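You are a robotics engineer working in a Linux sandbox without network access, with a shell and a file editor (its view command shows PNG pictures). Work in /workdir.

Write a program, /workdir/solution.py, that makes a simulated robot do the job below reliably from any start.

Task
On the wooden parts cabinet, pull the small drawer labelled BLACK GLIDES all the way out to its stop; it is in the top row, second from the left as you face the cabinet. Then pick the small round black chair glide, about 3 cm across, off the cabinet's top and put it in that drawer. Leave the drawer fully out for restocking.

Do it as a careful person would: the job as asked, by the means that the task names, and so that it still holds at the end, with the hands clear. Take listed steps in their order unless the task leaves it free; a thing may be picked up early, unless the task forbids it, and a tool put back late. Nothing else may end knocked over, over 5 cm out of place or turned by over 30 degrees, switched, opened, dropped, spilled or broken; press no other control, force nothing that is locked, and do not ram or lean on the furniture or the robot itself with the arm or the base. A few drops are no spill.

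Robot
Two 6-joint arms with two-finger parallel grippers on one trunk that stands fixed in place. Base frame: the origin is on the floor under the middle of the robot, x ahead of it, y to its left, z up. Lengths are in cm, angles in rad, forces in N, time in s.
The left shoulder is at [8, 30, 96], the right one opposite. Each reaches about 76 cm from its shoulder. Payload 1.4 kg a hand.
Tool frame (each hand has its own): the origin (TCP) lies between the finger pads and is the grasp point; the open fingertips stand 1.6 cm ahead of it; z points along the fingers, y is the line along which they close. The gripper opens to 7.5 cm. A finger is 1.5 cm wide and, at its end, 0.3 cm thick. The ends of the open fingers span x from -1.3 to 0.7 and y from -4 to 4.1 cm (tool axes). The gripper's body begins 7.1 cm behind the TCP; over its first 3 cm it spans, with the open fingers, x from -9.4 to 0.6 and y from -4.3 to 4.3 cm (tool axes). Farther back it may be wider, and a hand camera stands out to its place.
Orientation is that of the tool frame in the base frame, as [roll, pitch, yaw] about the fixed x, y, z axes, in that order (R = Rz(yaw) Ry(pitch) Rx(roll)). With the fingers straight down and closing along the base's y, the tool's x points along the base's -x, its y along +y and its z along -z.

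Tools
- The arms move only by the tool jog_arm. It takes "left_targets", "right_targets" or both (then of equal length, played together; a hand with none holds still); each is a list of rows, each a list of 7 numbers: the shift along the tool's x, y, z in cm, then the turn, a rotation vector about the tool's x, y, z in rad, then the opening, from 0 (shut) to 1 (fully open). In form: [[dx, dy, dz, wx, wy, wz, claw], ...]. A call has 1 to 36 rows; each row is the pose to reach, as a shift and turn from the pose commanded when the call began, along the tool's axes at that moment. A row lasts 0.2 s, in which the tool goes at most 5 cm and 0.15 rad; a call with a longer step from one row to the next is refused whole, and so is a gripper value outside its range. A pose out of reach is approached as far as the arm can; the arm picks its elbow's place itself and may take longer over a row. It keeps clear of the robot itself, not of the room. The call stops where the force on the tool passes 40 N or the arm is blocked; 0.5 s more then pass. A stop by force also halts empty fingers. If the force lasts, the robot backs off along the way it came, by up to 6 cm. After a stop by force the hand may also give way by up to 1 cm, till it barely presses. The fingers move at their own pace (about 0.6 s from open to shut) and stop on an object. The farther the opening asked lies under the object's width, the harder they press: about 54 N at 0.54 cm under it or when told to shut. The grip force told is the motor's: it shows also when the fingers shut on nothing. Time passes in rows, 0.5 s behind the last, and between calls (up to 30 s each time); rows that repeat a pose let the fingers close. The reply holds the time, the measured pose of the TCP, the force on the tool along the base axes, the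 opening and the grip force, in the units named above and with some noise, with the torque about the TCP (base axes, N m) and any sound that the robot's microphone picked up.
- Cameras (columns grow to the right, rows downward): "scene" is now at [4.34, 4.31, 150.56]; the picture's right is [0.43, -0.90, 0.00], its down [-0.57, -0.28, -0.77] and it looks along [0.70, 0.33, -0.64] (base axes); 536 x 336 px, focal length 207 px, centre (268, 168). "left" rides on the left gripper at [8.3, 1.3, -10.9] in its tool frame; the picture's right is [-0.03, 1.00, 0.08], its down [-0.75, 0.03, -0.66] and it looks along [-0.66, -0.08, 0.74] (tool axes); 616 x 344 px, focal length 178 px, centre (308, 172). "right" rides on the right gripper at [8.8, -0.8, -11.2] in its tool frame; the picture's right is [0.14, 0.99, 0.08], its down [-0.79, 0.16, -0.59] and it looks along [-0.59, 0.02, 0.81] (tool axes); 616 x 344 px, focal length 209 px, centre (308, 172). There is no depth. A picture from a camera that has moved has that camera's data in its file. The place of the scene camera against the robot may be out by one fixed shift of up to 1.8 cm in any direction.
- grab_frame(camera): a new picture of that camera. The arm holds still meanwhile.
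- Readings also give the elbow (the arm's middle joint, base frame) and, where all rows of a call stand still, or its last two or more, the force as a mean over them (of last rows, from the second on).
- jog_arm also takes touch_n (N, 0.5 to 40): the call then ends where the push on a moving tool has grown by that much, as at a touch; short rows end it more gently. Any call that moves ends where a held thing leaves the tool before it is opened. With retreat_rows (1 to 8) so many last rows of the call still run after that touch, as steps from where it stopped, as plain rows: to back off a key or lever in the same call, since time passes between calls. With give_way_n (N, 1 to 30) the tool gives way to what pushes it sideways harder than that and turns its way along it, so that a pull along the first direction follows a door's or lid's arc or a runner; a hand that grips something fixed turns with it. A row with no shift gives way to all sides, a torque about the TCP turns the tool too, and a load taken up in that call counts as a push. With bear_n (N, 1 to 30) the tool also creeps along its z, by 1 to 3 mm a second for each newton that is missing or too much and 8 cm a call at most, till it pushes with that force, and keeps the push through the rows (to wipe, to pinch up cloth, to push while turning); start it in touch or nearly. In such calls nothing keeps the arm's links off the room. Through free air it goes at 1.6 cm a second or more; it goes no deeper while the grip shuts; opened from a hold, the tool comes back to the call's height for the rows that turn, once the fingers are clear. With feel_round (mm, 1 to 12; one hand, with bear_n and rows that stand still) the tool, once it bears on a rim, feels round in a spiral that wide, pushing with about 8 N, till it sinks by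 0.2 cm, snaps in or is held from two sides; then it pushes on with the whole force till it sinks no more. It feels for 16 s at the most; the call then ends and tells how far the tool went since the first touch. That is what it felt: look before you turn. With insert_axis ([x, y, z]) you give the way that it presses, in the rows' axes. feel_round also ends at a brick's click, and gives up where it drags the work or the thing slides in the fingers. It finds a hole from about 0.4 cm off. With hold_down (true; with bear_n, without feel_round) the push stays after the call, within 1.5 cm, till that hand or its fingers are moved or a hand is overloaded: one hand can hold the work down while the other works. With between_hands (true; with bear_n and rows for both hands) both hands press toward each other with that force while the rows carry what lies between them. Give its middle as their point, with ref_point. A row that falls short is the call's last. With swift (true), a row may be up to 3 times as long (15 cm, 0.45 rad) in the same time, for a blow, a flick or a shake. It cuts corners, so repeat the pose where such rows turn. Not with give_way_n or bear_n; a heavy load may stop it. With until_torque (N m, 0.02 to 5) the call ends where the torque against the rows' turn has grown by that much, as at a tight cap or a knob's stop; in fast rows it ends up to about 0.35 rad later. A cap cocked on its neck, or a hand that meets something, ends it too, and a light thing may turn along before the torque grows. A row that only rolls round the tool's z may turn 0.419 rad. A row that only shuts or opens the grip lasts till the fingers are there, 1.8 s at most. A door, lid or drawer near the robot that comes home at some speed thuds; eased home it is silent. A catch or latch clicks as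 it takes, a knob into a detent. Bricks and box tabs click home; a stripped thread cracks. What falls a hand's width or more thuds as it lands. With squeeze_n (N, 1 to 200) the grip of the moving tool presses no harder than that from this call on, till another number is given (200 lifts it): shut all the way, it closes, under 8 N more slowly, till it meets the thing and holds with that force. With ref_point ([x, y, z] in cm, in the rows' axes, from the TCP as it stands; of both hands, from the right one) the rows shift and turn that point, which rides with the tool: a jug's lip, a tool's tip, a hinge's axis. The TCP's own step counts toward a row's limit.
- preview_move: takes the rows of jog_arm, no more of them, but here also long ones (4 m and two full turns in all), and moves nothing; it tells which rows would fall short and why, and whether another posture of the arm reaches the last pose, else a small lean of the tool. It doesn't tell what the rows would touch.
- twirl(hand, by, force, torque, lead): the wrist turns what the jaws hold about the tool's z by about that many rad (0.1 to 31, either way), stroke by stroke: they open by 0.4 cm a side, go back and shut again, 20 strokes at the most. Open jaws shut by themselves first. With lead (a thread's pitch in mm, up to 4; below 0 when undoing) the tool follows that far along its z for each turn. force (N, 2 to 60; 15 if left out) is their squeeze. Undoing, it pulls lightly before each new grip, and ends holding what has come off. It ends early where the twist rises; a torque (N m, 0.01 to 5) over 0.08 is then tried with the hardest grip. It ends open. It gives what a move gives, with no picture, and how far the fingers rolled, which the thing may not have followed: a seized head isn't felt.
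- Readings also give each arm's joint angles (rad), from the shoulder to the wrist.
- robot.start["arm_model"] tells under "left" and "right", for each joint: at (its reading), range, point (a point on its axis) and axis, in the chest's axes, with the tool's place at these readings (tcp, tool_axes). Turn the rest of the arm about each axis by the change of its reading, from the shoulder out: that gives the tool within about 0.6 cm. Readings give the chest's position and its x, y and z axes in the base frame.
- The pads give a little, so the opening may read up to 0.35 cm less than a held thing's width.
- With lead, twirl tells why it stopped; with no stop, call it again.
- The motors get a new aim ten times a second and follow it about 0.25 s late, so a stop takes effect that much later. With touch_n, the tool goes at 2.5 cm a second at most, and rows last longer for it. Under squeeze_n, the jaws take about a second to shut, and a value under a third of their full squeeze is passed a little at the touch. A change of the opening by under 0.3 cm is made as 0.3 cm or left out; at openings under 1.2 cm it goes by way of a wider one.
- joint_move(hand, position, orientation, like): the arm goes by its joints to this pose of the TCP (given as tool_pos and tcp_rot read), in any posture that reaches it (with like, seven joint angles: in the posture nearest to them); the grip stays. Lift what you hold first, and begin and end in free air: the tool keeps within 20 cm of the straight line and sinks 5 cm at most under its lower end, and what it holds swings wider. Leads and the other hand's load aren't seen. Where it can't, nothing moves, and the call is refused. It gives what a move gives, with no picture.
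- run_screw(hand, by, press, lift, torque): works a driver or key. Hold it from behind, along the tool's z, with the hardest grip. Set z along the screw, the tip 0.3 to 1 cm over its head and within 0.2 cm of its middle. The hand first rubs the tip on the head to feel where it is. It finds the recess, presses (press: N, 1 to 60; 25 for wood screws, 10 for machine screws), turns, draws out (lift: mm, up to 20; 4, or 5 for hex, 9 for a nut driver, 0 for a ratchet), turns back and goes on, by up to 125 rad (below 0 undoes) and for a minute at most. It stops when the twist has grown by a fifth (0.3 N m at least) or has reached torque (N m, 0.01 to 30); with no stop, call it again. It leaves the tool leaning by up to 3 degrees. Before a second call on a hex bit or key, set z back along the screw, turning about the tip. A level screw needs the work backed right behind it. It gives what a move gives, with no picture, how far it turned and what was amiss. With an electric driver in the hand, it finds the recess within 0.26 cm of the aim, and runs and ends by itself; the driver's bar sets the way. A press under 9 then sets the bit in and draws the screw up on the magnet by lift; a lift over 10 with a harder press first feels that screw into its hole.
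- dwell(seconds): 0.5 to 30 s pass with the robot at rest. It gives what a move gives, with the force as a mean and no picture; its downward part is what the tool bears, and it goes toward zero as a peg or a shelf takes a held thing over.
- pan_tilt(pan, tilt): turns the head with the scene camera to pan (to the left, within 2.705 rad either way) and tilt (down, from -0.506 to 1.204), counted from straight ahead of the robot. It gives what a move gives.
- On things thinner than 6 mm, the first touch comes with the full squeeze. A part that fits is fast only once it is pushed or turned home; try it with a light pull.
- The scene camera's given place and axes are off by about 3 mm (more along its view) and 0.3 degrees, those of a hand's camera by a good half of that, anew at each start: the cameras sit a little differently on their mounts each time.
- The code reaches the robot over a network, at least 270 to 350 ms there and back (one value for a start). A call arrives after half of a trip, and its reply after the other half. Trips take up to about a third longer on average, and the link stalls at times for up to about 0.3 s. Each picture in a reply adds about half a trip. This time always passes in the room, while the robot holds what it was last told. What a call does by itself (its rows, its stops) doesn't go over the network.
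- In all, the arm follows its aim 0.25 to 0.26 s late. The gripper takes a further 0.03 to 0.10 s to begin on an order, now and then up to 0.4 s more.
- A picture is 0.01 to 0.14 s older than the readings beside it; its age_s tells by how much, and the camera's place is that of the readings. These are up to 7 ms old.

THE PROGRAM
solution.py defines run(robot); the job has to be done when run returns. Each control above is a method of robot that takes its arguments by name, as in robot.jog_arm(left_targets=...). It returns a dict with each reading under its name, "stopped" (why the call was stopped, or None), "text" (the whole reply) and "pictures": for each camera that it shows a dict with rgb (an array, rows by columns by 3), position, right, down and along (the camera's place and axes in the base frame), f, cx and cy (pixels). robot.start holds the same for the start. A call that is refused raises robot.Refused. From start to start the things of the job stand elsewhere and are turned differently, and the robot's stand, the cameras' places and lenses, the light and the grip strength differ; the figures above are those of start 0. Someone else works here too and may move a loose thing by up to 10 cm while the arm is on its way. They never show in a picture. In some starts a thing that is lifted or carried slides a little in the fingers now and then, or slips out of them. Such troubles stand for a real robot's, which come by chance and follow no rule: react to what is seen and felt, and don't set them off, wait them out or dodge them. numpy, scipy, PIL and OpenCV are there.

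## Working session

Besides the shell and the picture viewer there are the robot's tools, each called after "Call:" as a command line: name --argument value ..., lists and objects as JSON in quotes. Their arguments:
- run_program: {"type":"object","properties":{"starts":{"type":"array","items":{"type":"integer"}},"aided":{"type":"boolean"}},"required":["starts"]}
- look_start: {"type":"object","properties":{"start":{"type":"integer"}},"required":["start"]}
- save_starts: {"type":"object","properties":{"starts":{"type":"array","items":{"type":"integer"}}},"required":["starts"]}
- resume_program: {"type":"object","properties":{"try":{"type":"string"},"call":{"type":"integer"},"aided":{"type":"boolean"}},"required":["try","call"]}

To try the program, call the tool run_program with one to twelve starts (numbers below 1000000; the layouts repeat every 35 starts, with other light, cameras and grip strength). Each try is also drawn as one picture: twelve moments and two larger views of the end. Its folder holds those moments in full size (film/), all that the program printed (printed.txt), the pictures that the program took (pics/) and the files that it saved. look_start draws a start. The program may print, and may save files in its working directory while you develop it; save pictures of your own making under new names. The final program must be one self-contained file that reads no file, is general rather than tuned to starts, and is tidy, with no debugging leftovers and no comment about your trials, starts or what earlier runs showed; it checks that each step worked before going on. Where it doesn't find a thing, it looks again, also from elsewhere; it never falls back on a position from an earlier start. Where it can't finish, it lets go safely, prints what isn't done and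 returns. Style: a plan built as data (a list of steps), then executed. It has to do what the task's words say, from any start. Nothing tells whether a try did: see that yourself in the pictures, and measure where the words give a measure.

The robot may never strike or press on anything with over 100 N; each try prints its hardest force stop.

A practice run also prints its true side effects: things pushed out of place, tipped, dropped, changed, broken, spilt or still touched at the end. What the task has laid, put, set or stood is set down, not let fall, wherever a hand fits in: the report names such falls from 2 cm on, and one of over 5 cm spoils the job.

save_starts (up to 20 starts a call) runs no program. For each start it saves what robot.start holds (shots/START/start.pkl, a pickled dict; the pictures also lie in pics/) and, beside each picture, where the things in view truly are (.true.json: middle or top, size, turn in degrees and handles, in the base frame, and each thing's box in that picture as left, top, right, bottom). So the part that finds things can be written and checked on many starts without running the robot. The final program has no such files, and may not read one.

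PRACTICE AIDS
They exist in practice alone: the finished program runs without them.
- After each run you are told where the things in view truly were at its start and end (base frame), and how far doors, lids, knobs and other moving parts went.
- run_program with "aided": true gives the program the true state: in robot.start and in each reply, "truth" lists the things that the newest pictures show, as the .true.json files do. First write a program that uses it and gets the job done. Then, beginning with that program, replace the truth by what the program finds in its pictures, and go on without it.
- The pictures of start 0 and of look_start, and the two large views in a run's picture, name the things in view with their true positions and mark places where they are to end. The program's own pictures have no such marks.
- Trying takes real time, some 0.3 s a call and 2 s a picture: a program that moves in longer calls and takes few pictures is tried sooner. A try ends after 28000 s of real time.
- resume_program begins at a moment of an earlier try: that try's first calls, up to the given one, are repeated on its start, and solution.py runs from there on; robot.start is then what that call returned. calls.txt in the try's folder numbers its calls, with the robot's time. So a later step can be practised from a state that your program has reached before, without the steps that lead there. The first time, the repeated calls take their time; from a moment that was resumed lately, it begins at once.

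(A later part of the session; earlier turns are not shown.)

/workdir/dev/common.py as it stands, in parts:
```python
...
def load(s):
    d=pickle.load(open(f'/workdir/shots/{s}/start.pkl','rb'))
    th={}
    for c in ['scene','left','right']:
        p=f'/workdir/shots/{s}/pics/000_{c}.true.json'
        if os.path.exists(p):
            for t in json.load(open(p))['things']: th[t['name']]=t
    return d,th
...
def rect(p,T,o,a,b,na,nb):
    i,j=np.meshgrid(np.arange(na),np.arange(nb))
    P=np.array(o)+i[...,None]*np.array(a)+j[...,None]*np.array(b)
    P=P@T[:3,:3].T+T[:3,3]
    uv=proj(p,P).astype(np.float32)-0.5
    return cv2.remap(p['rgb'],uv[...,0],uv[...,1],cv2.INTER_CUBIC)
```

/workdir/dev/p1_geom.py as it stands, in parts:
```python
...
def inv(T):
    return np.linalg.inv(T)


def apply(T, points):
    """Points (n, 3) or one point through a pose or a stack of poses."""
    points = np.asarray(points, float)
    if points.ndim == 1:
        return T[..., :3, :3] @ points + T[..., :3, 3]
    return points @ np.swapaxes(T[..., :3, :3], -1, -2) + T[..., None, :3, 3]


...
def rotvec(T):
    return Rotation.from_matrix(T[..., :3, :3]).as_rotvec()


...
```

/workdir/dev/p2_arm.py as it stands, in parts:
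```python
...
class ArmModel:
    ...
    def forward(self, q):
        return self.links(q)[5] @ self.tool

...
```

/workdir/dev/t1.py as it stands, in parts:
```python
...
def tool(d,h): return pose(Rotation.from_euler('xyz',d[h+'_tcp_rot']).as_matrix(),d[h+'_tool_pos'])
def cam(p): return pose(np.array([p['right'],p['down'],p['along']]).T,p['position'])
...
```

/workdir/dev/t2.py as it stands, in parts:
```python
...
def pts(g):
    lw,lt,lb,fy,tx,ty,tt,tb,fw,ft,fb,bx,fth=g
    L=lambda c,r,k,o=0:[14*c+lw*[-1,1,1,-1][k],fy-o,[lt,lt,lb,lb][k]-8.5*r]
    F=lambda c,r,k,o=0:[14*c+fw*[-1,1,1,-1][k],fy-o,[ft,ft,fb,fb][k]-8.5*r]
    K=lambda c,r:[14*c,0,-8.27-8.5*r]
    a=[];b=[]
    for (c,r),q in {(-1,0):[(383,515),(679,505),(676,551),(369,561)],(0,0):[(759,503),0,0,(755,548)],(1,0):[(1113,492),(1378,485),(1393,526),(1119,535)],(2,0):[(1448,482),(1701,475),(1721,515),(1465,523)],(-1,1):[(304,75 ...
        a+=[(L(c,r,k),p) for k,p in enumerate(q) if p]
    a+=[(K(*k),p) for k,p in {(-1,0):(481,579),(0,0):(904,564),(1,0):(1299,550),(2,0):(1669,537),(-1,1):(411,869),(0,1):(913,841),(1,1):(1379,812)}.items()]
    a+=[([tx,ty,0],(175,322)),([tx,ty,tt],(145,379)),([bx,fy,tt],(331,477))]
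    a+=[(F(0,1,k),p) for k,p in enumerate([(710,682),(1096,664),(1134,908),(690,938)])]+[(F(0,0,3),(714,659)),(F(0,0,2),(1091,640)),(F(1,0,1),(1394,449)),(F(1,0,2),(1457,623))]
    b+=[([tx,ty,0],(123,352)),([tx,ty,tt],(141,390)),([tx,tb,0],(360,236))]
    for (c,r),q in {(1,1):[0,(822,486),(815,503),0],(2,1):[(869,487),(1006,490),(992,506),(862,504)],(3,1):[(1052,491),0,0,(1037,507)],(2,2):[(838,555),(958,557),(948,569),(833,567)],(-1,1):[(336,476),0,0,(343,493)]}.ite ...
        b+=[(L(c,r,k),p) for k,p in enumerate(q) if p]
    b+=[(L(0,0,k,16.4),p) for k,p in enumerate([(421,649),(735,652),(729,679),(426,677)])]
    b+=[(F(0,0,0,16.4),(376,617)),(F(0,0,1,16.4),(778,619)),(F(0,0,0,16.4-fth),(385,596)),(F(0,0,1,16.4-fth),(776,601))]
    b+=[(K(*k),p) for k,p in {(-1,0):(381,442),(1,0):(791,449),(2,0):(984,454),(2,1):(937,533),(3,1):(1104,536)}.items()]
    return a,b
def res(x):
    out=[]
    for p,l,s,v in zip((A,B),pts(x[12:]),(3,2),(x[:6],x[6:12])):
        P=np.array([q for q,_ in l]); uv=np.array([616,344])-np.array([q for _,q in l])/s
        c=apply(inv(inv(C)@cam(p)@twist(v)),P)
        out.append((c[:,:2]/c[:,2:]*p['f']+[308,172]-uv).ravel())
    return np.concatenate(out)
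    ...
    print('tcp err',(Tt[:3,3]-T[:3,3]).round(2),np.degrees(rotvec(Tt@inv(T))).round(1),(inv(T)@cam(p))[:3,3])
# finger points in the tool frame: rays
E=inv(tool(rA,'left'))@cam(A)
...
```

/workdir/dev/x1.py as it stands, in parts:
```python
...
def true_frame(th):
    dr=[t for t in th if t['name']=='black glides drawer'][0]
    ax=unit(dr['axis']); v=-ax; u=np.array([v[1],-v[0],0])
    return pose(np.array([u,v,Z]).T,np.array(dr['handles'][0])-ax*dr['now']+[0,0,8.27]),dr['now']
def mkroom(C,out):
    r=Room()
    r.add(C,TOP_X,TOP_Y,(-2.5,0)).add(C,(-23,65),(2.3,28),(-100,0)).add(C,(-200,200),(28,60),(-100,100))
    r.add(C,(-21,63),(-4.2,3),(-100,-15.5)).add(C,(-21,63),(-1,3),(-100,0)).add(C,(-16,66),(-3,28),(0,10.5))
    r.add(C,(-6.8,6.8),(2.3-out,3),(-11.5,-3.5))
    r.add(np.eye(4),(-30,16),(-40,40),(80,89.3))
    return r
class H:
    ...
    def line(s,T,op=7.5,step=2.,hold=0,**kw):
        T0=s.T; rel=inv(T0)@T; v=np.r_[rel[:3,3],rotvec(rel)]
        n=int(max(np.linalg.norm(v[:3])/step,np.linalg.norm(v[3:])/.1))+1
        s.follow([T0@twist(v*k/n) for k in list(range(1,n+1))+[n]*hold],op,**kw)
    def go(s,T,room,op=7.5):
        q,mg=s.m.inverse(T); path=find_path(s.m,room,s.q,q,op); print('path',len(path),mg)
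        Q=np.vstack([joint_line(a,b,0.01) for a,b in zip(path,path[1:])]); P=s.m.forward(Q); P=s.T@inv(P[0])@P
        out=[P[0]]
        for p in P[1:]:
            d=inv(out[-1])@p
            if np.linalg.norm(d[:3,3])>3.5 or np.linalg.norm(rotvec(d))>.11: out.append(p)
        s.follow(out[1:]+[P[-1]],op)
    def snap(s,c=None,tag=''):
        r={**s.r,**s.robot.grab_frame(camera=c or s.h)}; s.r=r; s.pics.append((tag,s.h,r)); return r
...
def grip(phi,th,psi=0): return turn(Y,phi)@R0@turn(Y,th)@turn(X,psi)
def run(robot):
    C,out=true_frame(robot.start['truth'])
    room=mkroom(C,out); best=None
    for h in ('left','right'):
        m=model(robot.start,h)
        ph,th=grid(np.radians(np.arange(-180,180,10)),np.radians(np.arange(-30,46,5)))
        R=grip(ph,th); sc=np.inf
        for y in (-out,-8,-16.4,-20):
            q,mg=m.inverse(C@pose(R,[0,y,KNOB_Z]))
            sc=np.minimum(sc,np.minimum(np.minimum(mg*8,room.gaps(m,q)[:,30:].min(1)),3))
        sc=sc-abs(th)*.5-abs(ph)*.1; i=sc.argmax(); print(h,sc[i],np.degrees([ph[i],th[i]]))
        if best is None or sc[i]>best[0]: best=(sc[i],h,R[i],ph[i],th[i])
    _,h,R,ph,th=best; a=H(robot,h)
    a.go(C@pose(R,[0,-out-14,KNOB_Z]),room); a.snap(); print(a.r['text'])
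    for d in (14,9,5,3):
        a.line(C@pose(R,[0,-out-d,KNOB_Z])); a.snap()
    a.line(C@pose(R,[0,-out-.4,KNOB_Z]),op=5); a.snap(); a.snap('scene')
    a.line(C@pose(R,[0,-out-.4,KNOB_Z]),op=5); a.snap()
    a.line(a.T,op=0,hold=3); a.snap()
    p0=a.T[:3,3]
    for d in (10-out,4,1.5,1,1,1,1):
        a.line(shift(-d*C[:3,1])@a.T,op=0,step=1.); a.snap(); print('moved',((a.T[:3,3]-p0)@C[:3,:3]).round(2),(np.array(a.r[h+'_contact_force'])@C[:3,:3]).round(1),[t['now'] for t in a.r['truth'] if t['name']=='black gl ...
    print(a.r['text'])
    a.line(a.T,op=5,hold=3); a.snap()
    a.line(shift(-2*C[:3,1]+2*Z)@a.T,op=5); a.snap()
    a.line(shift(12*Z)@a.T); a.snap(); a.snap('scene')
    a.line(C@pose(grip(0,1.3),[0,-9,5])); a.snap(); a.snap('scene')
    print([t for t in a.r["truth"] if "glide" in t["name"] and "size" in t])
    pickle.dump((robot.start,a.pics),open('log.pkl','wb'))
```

```bash
cd /workdir/dev; cat > t3.py <<'E'
from t1 import *
st,pics=pickle.load(open('../runs/005_start7/log.pkl','rb'))
for _,_,r in pics:
    p=r['pictures'].get('left')
    if p is not None:
        E=inv(tool(r,'left'))@cam(p); print(E[:3,3].round(2),np.degrees(rotvec(E)).round(2),p['age_s'])
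print([t for t in pics[2][2]['truth']])
E
python3 t3.py; python3 - <<'E'
s=open('t2.py').read()
s=s.replace(",([bx,fy,tt],(331,477))","").replace(",([tx,tb,0],(360,236))","").replace("(1,1):[0,(822,486),(815,503),0],","").replace("(3,1):[(1052,491),0,0,(1037,507)],","")
s=s.replace("out.append((c[:,:2]/c[:,2:]*p['f']","n=c[:,:2]/c[:,2:]; n=n*(1+K1*x[19]*(n**2).sum(1,keepdims=True))*(1+K2*x[23]); out.append((n*p['f']").replace("27.3,","0,").replace("-22,","0,")
s=s[:s.index('# finger')]
for k1,k2 in ((0,0),(1,0),(1,1)):
    exec(s,{'K1':k1,'K2':k2})
E
```

```text
[  8.42   0.16 -10.87] [-24.53 -30.55  89.48] 0.045
[  8.43   0.18 -10.87] [-24.53 -30.56  89.5 ] 0.023
[  8.41   0.18 -10.9 ] [-24.59 -30.56  89.46] 0.019
[  8.53   0.29 -10.84] [-24.17 -30.83  89.76] 0.019
[  8.46   0.11 -10.94] [-24.62 -30.57  89.48] 0.036
[  8.46   0.19 -10.86] [-24.62 -30.6   89.47] 0.036
[  8.43   0.22 -10.89] [-24.51 -30.66  89.48] 0.036
[  8.43   0.17 -10.89] [-24.57 -30.61  89.46] 0.031
[  8.45   0.14 -10.88] [-24.7  -30.52  89.55] 0.021
[  8.45   0.18 -10.87] [-24.62 -30.63  89.48] 0.023
[  8.41   0.2  -10.9 ] [-24.53 -30.57  89.49] 0.03
[  8.44   0.19 -11.03] [-24.42 -30.62  89.5 ] 0.047
[  8.43   0.18 -10.91] [-24.58 -30.56  89.51] 0.045
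[  8.48   0.15 -10.91] [-24.58 -30.52  89.54] 0.019
[  8.44   0.18 -10.87] [-24.6  -30.61  89.5 ] 0.036
[  8.42   0.21 -10.9 ] [-24.54 -30.58  89.46] 0.021
[  8.42   0.2  -10.91] [-24.54 -30.58  89.51] 0.022
[  8.41   0.19 -10.89] [-24.56 -30.52  89.49] 0.049
[  7.85  -0.23 -11.01] [-24.81 -32.9   88.07] 0.028
[{'name': 'black glides drawer', 'centre': [68.7, 2.1, 87.3], 'handles': [[56.4, 0.9, 87.1]], 'moves': 'slides', 'axis': [-1.0, -0.09, 0.0], 'now': 0.0, 'shut_open': [0.0, 16.4]}, {'name': 'felt glide', 'centre': [54.4, 21.4, 96.2], 'size': [2.7, 2.7, 1.6], 'yaw': -174.0, 'tilt': 0, 'foot_top_z': [95.4, 97.0]}, {'name': 'speaker battery', 'centre': [61.2, 8.5, 100.4], 'size': [7.0, 10.0, 10.1], 'yaw': -41.0, 'tilt': 0, 'foot_top_z': [95.4, 105.5]}, {'name': 'seventy millimetre beech tenon key', 'centre': [61.2, 4.5, 68.7], 'size': [7.0, 1.8, 0.9], 'yaw': -6.0, 'tilt': 180, 'foot_top_z': [68.3, 69.2]}, {'name': 'beech plugs twelve drawer', 'centre': [68.7, 2.1, 78.8], 'handles': [[56.4, 0.9, 78.6]], 'moves': 'slides', 'axis': [-1.0, -0.09, 0.0], 'now': 0.0, 'shut_open': [0.0, 16.4]}, {'name': 'beech keys seventy drawer', 'centre': [66.0, 1.8, 70.3], 'handles': [[53.7, 0.7, 70.1]], 'moves': 'slides', 'axis': [-1.0, -0.09, 0.0], 'now': 2.67, 'shut_open': [0.0, 16.4]}, {'name': 'speaker battery', 'centre': [66.2, -8.8, 100.4], 'size': [7.0, 10.0, 10.1], 'yaw': -82.0, 'tilt': 0, 'foot_top_z': [95.4, 105.5]}, {'name': 'white glides drawer', 'centre': [67.4, 16.0, 87.3], 'handles': [[55.1, 14.9, 87.1]], 'moves': 'slides', 'axis': [-1.0, -0.09, 0.0], 'now': 0.0, 'shut_open': [0.0, 16.4]}, {'name': 'brown glides drawer', 'centre': [70.0, -11.9, 87.3], 'handles': [[57.7, -13.0, 87.1]], 'moves': 'slides', 'axis': [-1.0, -0.09, 0.0], 'now': 0.0, 'shut_open': [0.0, 16.4]}, {'name':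 'beech plugs ten drawer', 'centre': [67.4, 16.0, 78.8], 'handles': [[55.1, 14.9, 78.6]], 'moves': 'slides', 'axis': [-1.0, -0.09, 0.0], 'now': 0.0, 'shut_open': [0.0, 16.4]}, {'name': 'beech plugs fourteen drawer', 'centre': [70.0, -11.9, 78.8], 'handles': [[57.7, -13.0, 78.6]], 'moves': 'slides', 'axis': [-1.0, -0.09, 0.0], 'now': 0.0, 'shut_open': [0.0, 16.4]}, {'name': 'beech keys sixty drawer', 'centre': [67.4, 16.0, 70.3], 'handles': [[55.1, 14.9, 70.1]], 'moves': 'slides', 'axis': [-1.0, -0.09, 0.0], 'now': 0.0, 'shut_open': [0.0, 16.4]}, {'name': 'beech knobs twenty drawer', 'centre': [70.0, -11.9, 70.3], 'handles': [[57.7, -13.0, 70.1]], 'moves': 'slides', 'axis': [-1.0, -0.09, 0.0], 'now': 0.0, 'shut_open': [0.0, 16.4]}, {'name': 'speaker battery', 'centre': [67.4, -21.7, 100.4], 'size': [7.0, 10.0, 10.1], 'yaw': -85.0, 'tilt': 0, 'foot_top_z': [95.4, 105.5]}, {'name': 'beech shims nine drawer', 'centre': [68.7, 2.1, 61.8], 'handles': [[56.4, 0.9, 61.6]], 'moves': 'slides', 'axis': [-1.0, -0.09, 0.0], 'now': 0.0, 'shut_open': [0.0, 16.4]}, {'name': 'grey glides drawer', 'centre': [71.3, -25.8, 87.3], 'handles': [[59.0, -26.9, 87.1]], 'moves': 'slides', 'axis': [-1.0, -0.09, 0.0], 'now': 0.0, 'shut_open': [0.0, 16.4]}]
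{'lw': 5.53, 'lt': -4.9, 'lb': -6.72, 'fy': 1.96, 'tx': -23.93, 'ty': -3.17, 'tt': -2.28, 'tb': -2.54, 'fw': 6.71, 'ft': -3.13, 'fb': -10.66, 'bx': -0.0, 'fth': 0.71} 0.5866090420633064
[-0.1 -0.1 -0.6 -0.4  0.1  0.3  0.2  0.1  0.4 -0.3 -0.   0.2  0.4 -0.3
  0.   0.1 -0.2  0.1 -0.2 -0.   0.4 -0.2  0.7  0.1 -0.8  0.2  0.3 -0.1
 -0.5  0.1  0.  -0.3  0.   0.1 -0.1  0.   0.2 -0.1  0.5 -0.2  0.2 -0.3
  0.1  0.1  0.2 -0.2  0.2 -0.2 -0.4 -0.5 -0.1 -0.1 -0.1  0.1  0.1 -0.3
 -0.2 -0.4 -0.5  0.2  0.2  0.3  0.4  0.3  0.1  0.4 -0.2  0.  -0.3  0.3
 -0.2 -0.4  0.1  0.   0.4  0.2 -0.8  0.2  0.3 -0.1 -0.  -1.  -0.2 -0.5
 -0.2  1.9  0.   0.9  1.1  0.8 -1.3  0.4 -0.1  0.  -1.4  0.3 -0.4  0.7
  2.1  1.   0.2  1.  -0.4  1.1 -0.7 -0.  -0.2  0.3 -1.1 -0.2 -0.4 -0.6
  0.2  0.2  0.7  0.1  0.4 -0.1 -1.   1.   0.3  1.  -1.2 -0.   0.8 -0.9
 -1.4 -0.9  0.3 -0.6  1.3  0.5 -1.4  0.1 -0.  -0.9  0.3 -0.5  0.2 -1.4
  1.1 -1.1]
tcp err [ 0.75  0.52 -1.52] [0.9 1.7 1.3] [  8.41353234   0.1834573  -10.90468784]
tcp err [-0.66  1.17 -0.86] [1.8 2.2 3.3] [  7.85181387  -0.22925583 -11.01082017]
{'lw': 5.53, 'lt': -4.9, 'lb': -6.72, 'fy': 1.96, 'tx': -23.92, 'ty': -3.16, 'tt': -2.28, 'tb': 0.0, 'fw': 6.71, 'ft': -3.13, 'fb': -10.66, 'bx': -0.03, 'fth': 0.71} 0.5862895247264054
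[-0.1 -0.1 -0.7 -0.4  0.1  0.3  0.2  0.1  0.4 -0.2 -0.1  0.2  0.4 -0.3
  0.1  0.1 -0.1  0.1 -0.2 -0.   0.4 -0.2  0.7  0.1 -0.8  0.2  0.3 -0.1
 -0.5  0.1 -0.  -0.2 -0.   0.1 -0.1 -0.   0.1 -0.1  0.5 -0.2  0.2 -0.2
  0.   0.1  0.2 -0.1  0.3 -0.2 -0.4 -0.5 -0.1 -0.  -0.   0.1  0.  -0.3
 -0.2 -0.4 -0.5  0.2  0.2  0.3  0.4  0.3  0.1  0.4 -0.2 -0.  -0.4  0.4
 -0.2 -0.4  0.2  0.   0.4  0.2 -0.8  0.2  0.3 -0.1 -0.  -0.9 -0.2 -0.5
 -0.2  1.9  0.   0.9  1.2  0.8 -1.2  0.4 -0.1  0.  -1.5  0.3 -0.4  0.8
  2.1  1.   0.2  1.  -0.4  1.1 -0.7 -0.  -0.2  0.3 -1.1 -0.2 -0.3 -0.6
  0.2  0.2  0.7  0.1  0.4 -0.1 -1.   1.1  0.3  1.  -1.3 -0.   0.8 -0.9
 -1.4 -0.9  0.3 -0.6  1.3  0.5 -1.4  0.1 -0.  -0.9  0.3 -0.5  0.2 -1.4
  1.  -1.1]
tcp err [ 0.74  0.53 -1.52] [0.9 1.7 1.2] [  8.41353234   0.1834573  -10.90468784]
tcp err [-0.66  1.17 -0.86] [1.8 2.2 3.3] [  7.85181387  -0.22925583 -11.01082017]
{'lw': 5.53, 'lt': -4.89, 'lb': -6.71, 'fy': 1.97, 'tx': -23.91, 'ty': -3.15, 'tt': -2.28, 'tb': 0.0, 'fw': 6.72, 'ft': -3.12, 'fb': -10.65, 'bx': 0.01, 'fth': 0.71} 0.5804364042097718
[ 0.1 -0.1 -0.6 -0.4  0.1  0.3  0.4  0.1  0.4 -0.2 -0.   0.2  0.4 -0.3
 -0.   0.1 -0.2  0.1 -0.3 -0.   0.3 -0.2  0.5  0.  -0.9  0.2  0.2 -0.1
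 -0.4  0.1  0.  -0.2 -0.   0.1 -0.  -0.   0.1 -0.1  0.5 -0.2  0.2 -0.2
  0.   0.1  0.2 -0.1  0.3 -0.2 -0.3 -0.5 -0.1 -0.  -0.   0.1  0.1 -0.3
 -0.1 -0.3 -0.4  0.2  0.2  0.2  0.4  0.3  0.   0.3 -0.3  0.  -0.4  0.4
 -0.1 -0.3  0.1 -0.   0.2  0.1 -0.7  0.3  0.2 -0.1 -0.1 -0.8 -0.2 -0.4
 -0.1  1.9 -0.   0.9  1.   0.9 -1.3  0.4  0.1 -0.1 -1.2  0.2 -0.5  0.7
  2.   0.9  0.   0.9 -0.4  1.1 -0.7 -0.  -0.3  0.2 -1.2 -0.2 -0.3 -0.6
  0.6  0.3  1.1  0.1  0.1 -0.  -0.5  1.1  0.8  1.1 -1.4  0.1  0.6 -0.9
 -0.9 -1.   0.1 -0.7  1.7  0.4 -1.1  0.  -0.  -1.   0.2 -0.7  0.2 -1.5
  0.9 -1.3]
tcp err [ 0.6   0.53 -1.58] [0.9 1.7 1.2] [  8.41353234   0.1834573  -10.90468784]
tcp err [-0.75  1.16 -0.74] [1.8 2.4 3.3] [  7.85181387  -0.22925583 -11.01082017]
```

```bash
cd /workdir/dev; python3 - <<'E'
s=open('x1.py').read()
s=s[:s.index('def run(')]
open('xlib.py','w').write(s)
E
cat > x2.py <<'E'
def run(robot):
    C,out=true_frame(robot.start['truth']); room=mkroom(C,out)
    a=H(robot,'left'); m=a.m
    eye=np.array([4.,2,150])
    # poses in which the scene camera looks along tool axes
    rng=np.random.default_rng(1)
    Q=rng.uniform(m.low+.15,m.high-.15,(400000,6)); Q[:,0]=rng.uniform(0,1.3,len(Q)); Q[:,1]=rng.uniform(-.9,.6,len(Q)); Q[:,2]=rng.uniform(.8,2.2,len(Q))
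    T=m.forward(Q); c=apply(T,np.array([-3,0,-5.])); d=c-eye; L=np.linalg.norm(d,axis=1); d/=L[:,None]
    ok=(L>22)&(L<30)&(d[:,0]>.5)&(abs(d[:,1])<.5)
    for k,(ax,op) in enumerate([([0,1,0],7.5),([0,-1,0],7.5),([1,0,0],7.5),([0,0,-1],7.5)]):
        sc=(T[:,:3,:3]@np.array(ax,float)*d).sum(1)-10*~ok
        i=sc.argmax(); print(sc[i],Q[i])
        a.go(T[i],room,op)
        robot.pan_tilt(pan=float(np.arctan2(d[i,1],d[i,0])),tilt=float(np.clip(-np.arcsin(d[i,2]),-.5,1.2)))
        a.r=robot.dwell(seconds=.5)
        a.snap('scene')
        if k>=2:
            a.snap(); a.line(a.T,op=2.7,hold=3); a.snap('scene'); a.snap()
    pickle.dump((robot.start,a.pics),open('log.pkl','wb'))
E
cat p1_geom.py p2_arm.py p3_room.py xlib.py x2.py > ../solution.py
```

```text
(no output)
```

Call:
run_program --starts '[26]' --aided true

```text
start 26: the program ran to its end; ended at 39 s after 24 calls; force stops 0; side effects: cab a d1 was not taken as far as it goes; picture: runs/006_start26/film.png
truly, at the start (base frame, cm): black glides drawer middle [63.1, -17.4, 87.6], slid to 2.78 (shut 0.0, open 16.4); felt glide middle [68.3, 4.8, 96.5], turned 127.0 degrees; battery charger middle [33.0, -54.9, 98.7], turned -132.0 degrees; battery charger power switch middle [29.0, -59.4, 100.7], turned to 0.0 degrees (shut 0.0, open 90.0); beech plugs eight drawer middle [25.9, -59.3, 87.6], slid to 2.77 (shut 0.0, open 16.4); beige glides drawer middle [37.3, -50.7, 87.6], slid to 0.0 (shut 0.0, open 16.4); battery charger lead middle [41.9, -65.4, 100.8]; grey glides drawer middle [46.6, -40.2, 87.6], slid to 0.0 (shut 0.0, open 16.4); beech keys forty drawer middle [37.3, -50.7, 79.1], slid to 0.0 (shut 0.0, open 16.4); beech keys fifty drawer middle [28.0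, -61.1, 79.1], slid to 0.0 (shut 0.0, open 16.4); speaker battery middle [50.6, -30.4, 100.7], turned -132.0 degrees; size sixteen beech plug middle [40.2, -37.9, 78.0], turned -137.0 degrees; beech plugs sixteen drawer middle [44.2, -38.0, 79.1], slid to 3.22 (shut 0.0, open 16.4); size sixteen beech plug middle [46.3, -43.3, 78.0], turned -126.0 degrees; size sixteen beech plug middle [43.7, -34.3, 78.0], turned -134.0 degrees; beech knobs thirty drawer middle [37.3, -50.7, 70.6], slid to 0.0 (shut 0.0, open 16.4)
truly, at the end (base frame, cm): black glides drawer middle [63.1, -17.4, 87.6], slid to 2.78 (shut 0.0, open 16.4); felt glide middle [68.3, 4.8, 96.5], turned 127.0 degrees; battery charger middle [33.0, -54.9, 98.7], turned -132.0 degrees; battery charger power switch middle [29.0, -59.4, 100.7], turned to 0.0 degrees (shut 0.0, open 90.0); beech plugs eight drawer middle [25.9, -59.3, 87.6], slid to 2.77 (shut 0.0, open 16.4); battery charger lead middle [41.9, -65.4, 100.8]; speaker battery middle [50.6, -30.4, 100.7], turned -132.0 degrees; beech plugs sixteen drawer middle [44.2, -38.0, 79.1], slid to 3.22 (shut 0.0, open 16.4); brown glides drawer middle [53.9, -28.0, 87.6], slid to 2.57 (shut 0.0, open 16.4); oak plugs twelve drawer middle [35.0, -48.6, 62.1], slid to 3.11 (shut 0.0, open 16.4); speaker battery middle [59.2, -20.7, 100.7], turned -129.0 degrees; oak plugs fourteen drawer middle [28.0, -61.1, 62.1], slid to 0.0 (shut 0.0, open 16.4)
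truly, parts that move: black glides drawer slides from 0 (shut) to 164 (open) mm: 27.8 at the start, 27.8 to 27.8 on the way, 27.8 at the end; battery charger power switch turns from 0 (shut) to 90 (open) degrees: 0 at the start, 0 to 0 on the way, 0 at the end; beech plugs eight drawer slides from 0 (shut) to 164 (open) mm: 27.7 at the start, 27.7 to 27.7 on the way, 27.7 at the end; beige glides drawer slides from 0 (shut) to 164 (open) mm: 0 at the start, 0 to 0 on the way, 0 at the end; grey glides drawer slides from 0 (shut) to 164 (open) mm: 0 at the start, 0 to 0 on the way, 0 at the end; beech keys forty drawer slides from 0 (shut) to 164 (open) mm: 0 at the start, 0 to 0 on the way, 0 at the end; beech keys fifty drawer slides from 0 (shut) to 164 (open) mm: 0 at the start, 0 to 0 on the way, 0 at the end; beech plugs sixteen drawer slides from 0 (shut) to 164 (open) mm: 32.2 at the start, 32.2 to 32.2 on the way, 32.2 at the end
0.9999780613835132 [ 0.54412898 -0.39011243  1.48922095  1.18485243  0.63300033  0.43716316]
path 2 0.35089749180163454
t 3.9 n 12 err [ 0.4   0.01 -0.3 ] [0.5 0.1 0.3] F [2.1, 0.6, -0.4] w 7.49 0.1 None []
0.9936616108157998 [ 1.11934067  0.07045592  1.8271901  -0.8566191   1.0167338  -1.85291426]
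path 2 0.20654272548134434
t 14.2 n 28 err [-0.59  0.33  0.95] [-0.6 -0.  -0.7] F [2.4, -2.6, 3.0] w 7.49 0.1 None []
0.9999664332516008 [ 0.74969598 -0.36887704  1.52522948  0.01308611  1.13287398 -1.0398829 ]
path 2 1.0196282462762443
t 20.9 n 8 err [ 0.1  -0.52 -0.49] [ 0.4 -0.5 -0.1] F [-0.1, -0.9, -2.4] w 7.49 0.2 None []
t 27.5 n 4 err [ 0.12  0.1  -0.09] [0.1 0.8 0.1] F [-0.5, -1.1, -0.3] w 2.74 0.1 None []
0.8626900895226052 [ 0.55717102 -0.5298559   2.19754567 -1.32887006  0.71625699 -0.56821822]
path 2 0.20687672299106752
t 31.1 n 7 err [-0.22  0.06  0.39] [-0.6 -0.4  0.4] F [-0.5, -2.2, 1.9] w 7.49 0.0 None []
t 37.4 n 4 err [ 0.   -0.06 -0.1 ] [ 0.1  0.  -0.2] F [1.0, -0.5, 2.0] w 2.74 0.0 None []
```

```bash
cd /workdir/dev; cat > t4.py <<'E'
from t1 import *
st,pics=pickle.load(open('../runs/006_start26/log.pkl','rb'))
sc=[r for _,_,r in pics if 'scene' in r['pictures']]
ims=[]
S=22
for r,(o,a) in zip(sc,[([-14,-3.75,-22],[1/S,0,0]),([-14,3.75,-22],[1/S,0,0]),([-5,-14,-22],[0,1/S,0]),([-5,-14,-22],[0,1/S,0])]):
    im=rect(r['pictures']['scene'],tool(r,'left'),o,a,[0,0,1/S],28*S,27*S)
    im=(255*(im/255.)**.55).astype(np.uint8)
    ov=im.copy()
    for k in range(0,28,2):
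        cv2.line(ov,(k*S,0),(k*S,999),(255,0,0) if k==14 else (0,255,255),1); cv2.line(ov,(0,k*S),(999,k*S),(255,0,0) if k==22 else (0,255,255),1)
    ims.append(cv2.addWeighted(im,.7,ov,.3,0))
for r in sc[4:]:
    im=r['pictures']['scene']['rgb'][168-132:168+132,268-137:268+137]; ims.append((255*(cv2.resize(im,(28*S,27*S),interpolation=cv2.INTER_CUBIC)/255.)**.55).astype(np.uint8))
Image.fromarray(np.vstack([np.hstack(ims[:3]),np.hstack(ims[3:])])).save('../pics/a.png')
E
python3 t4.py
```

```text
(no output)
```

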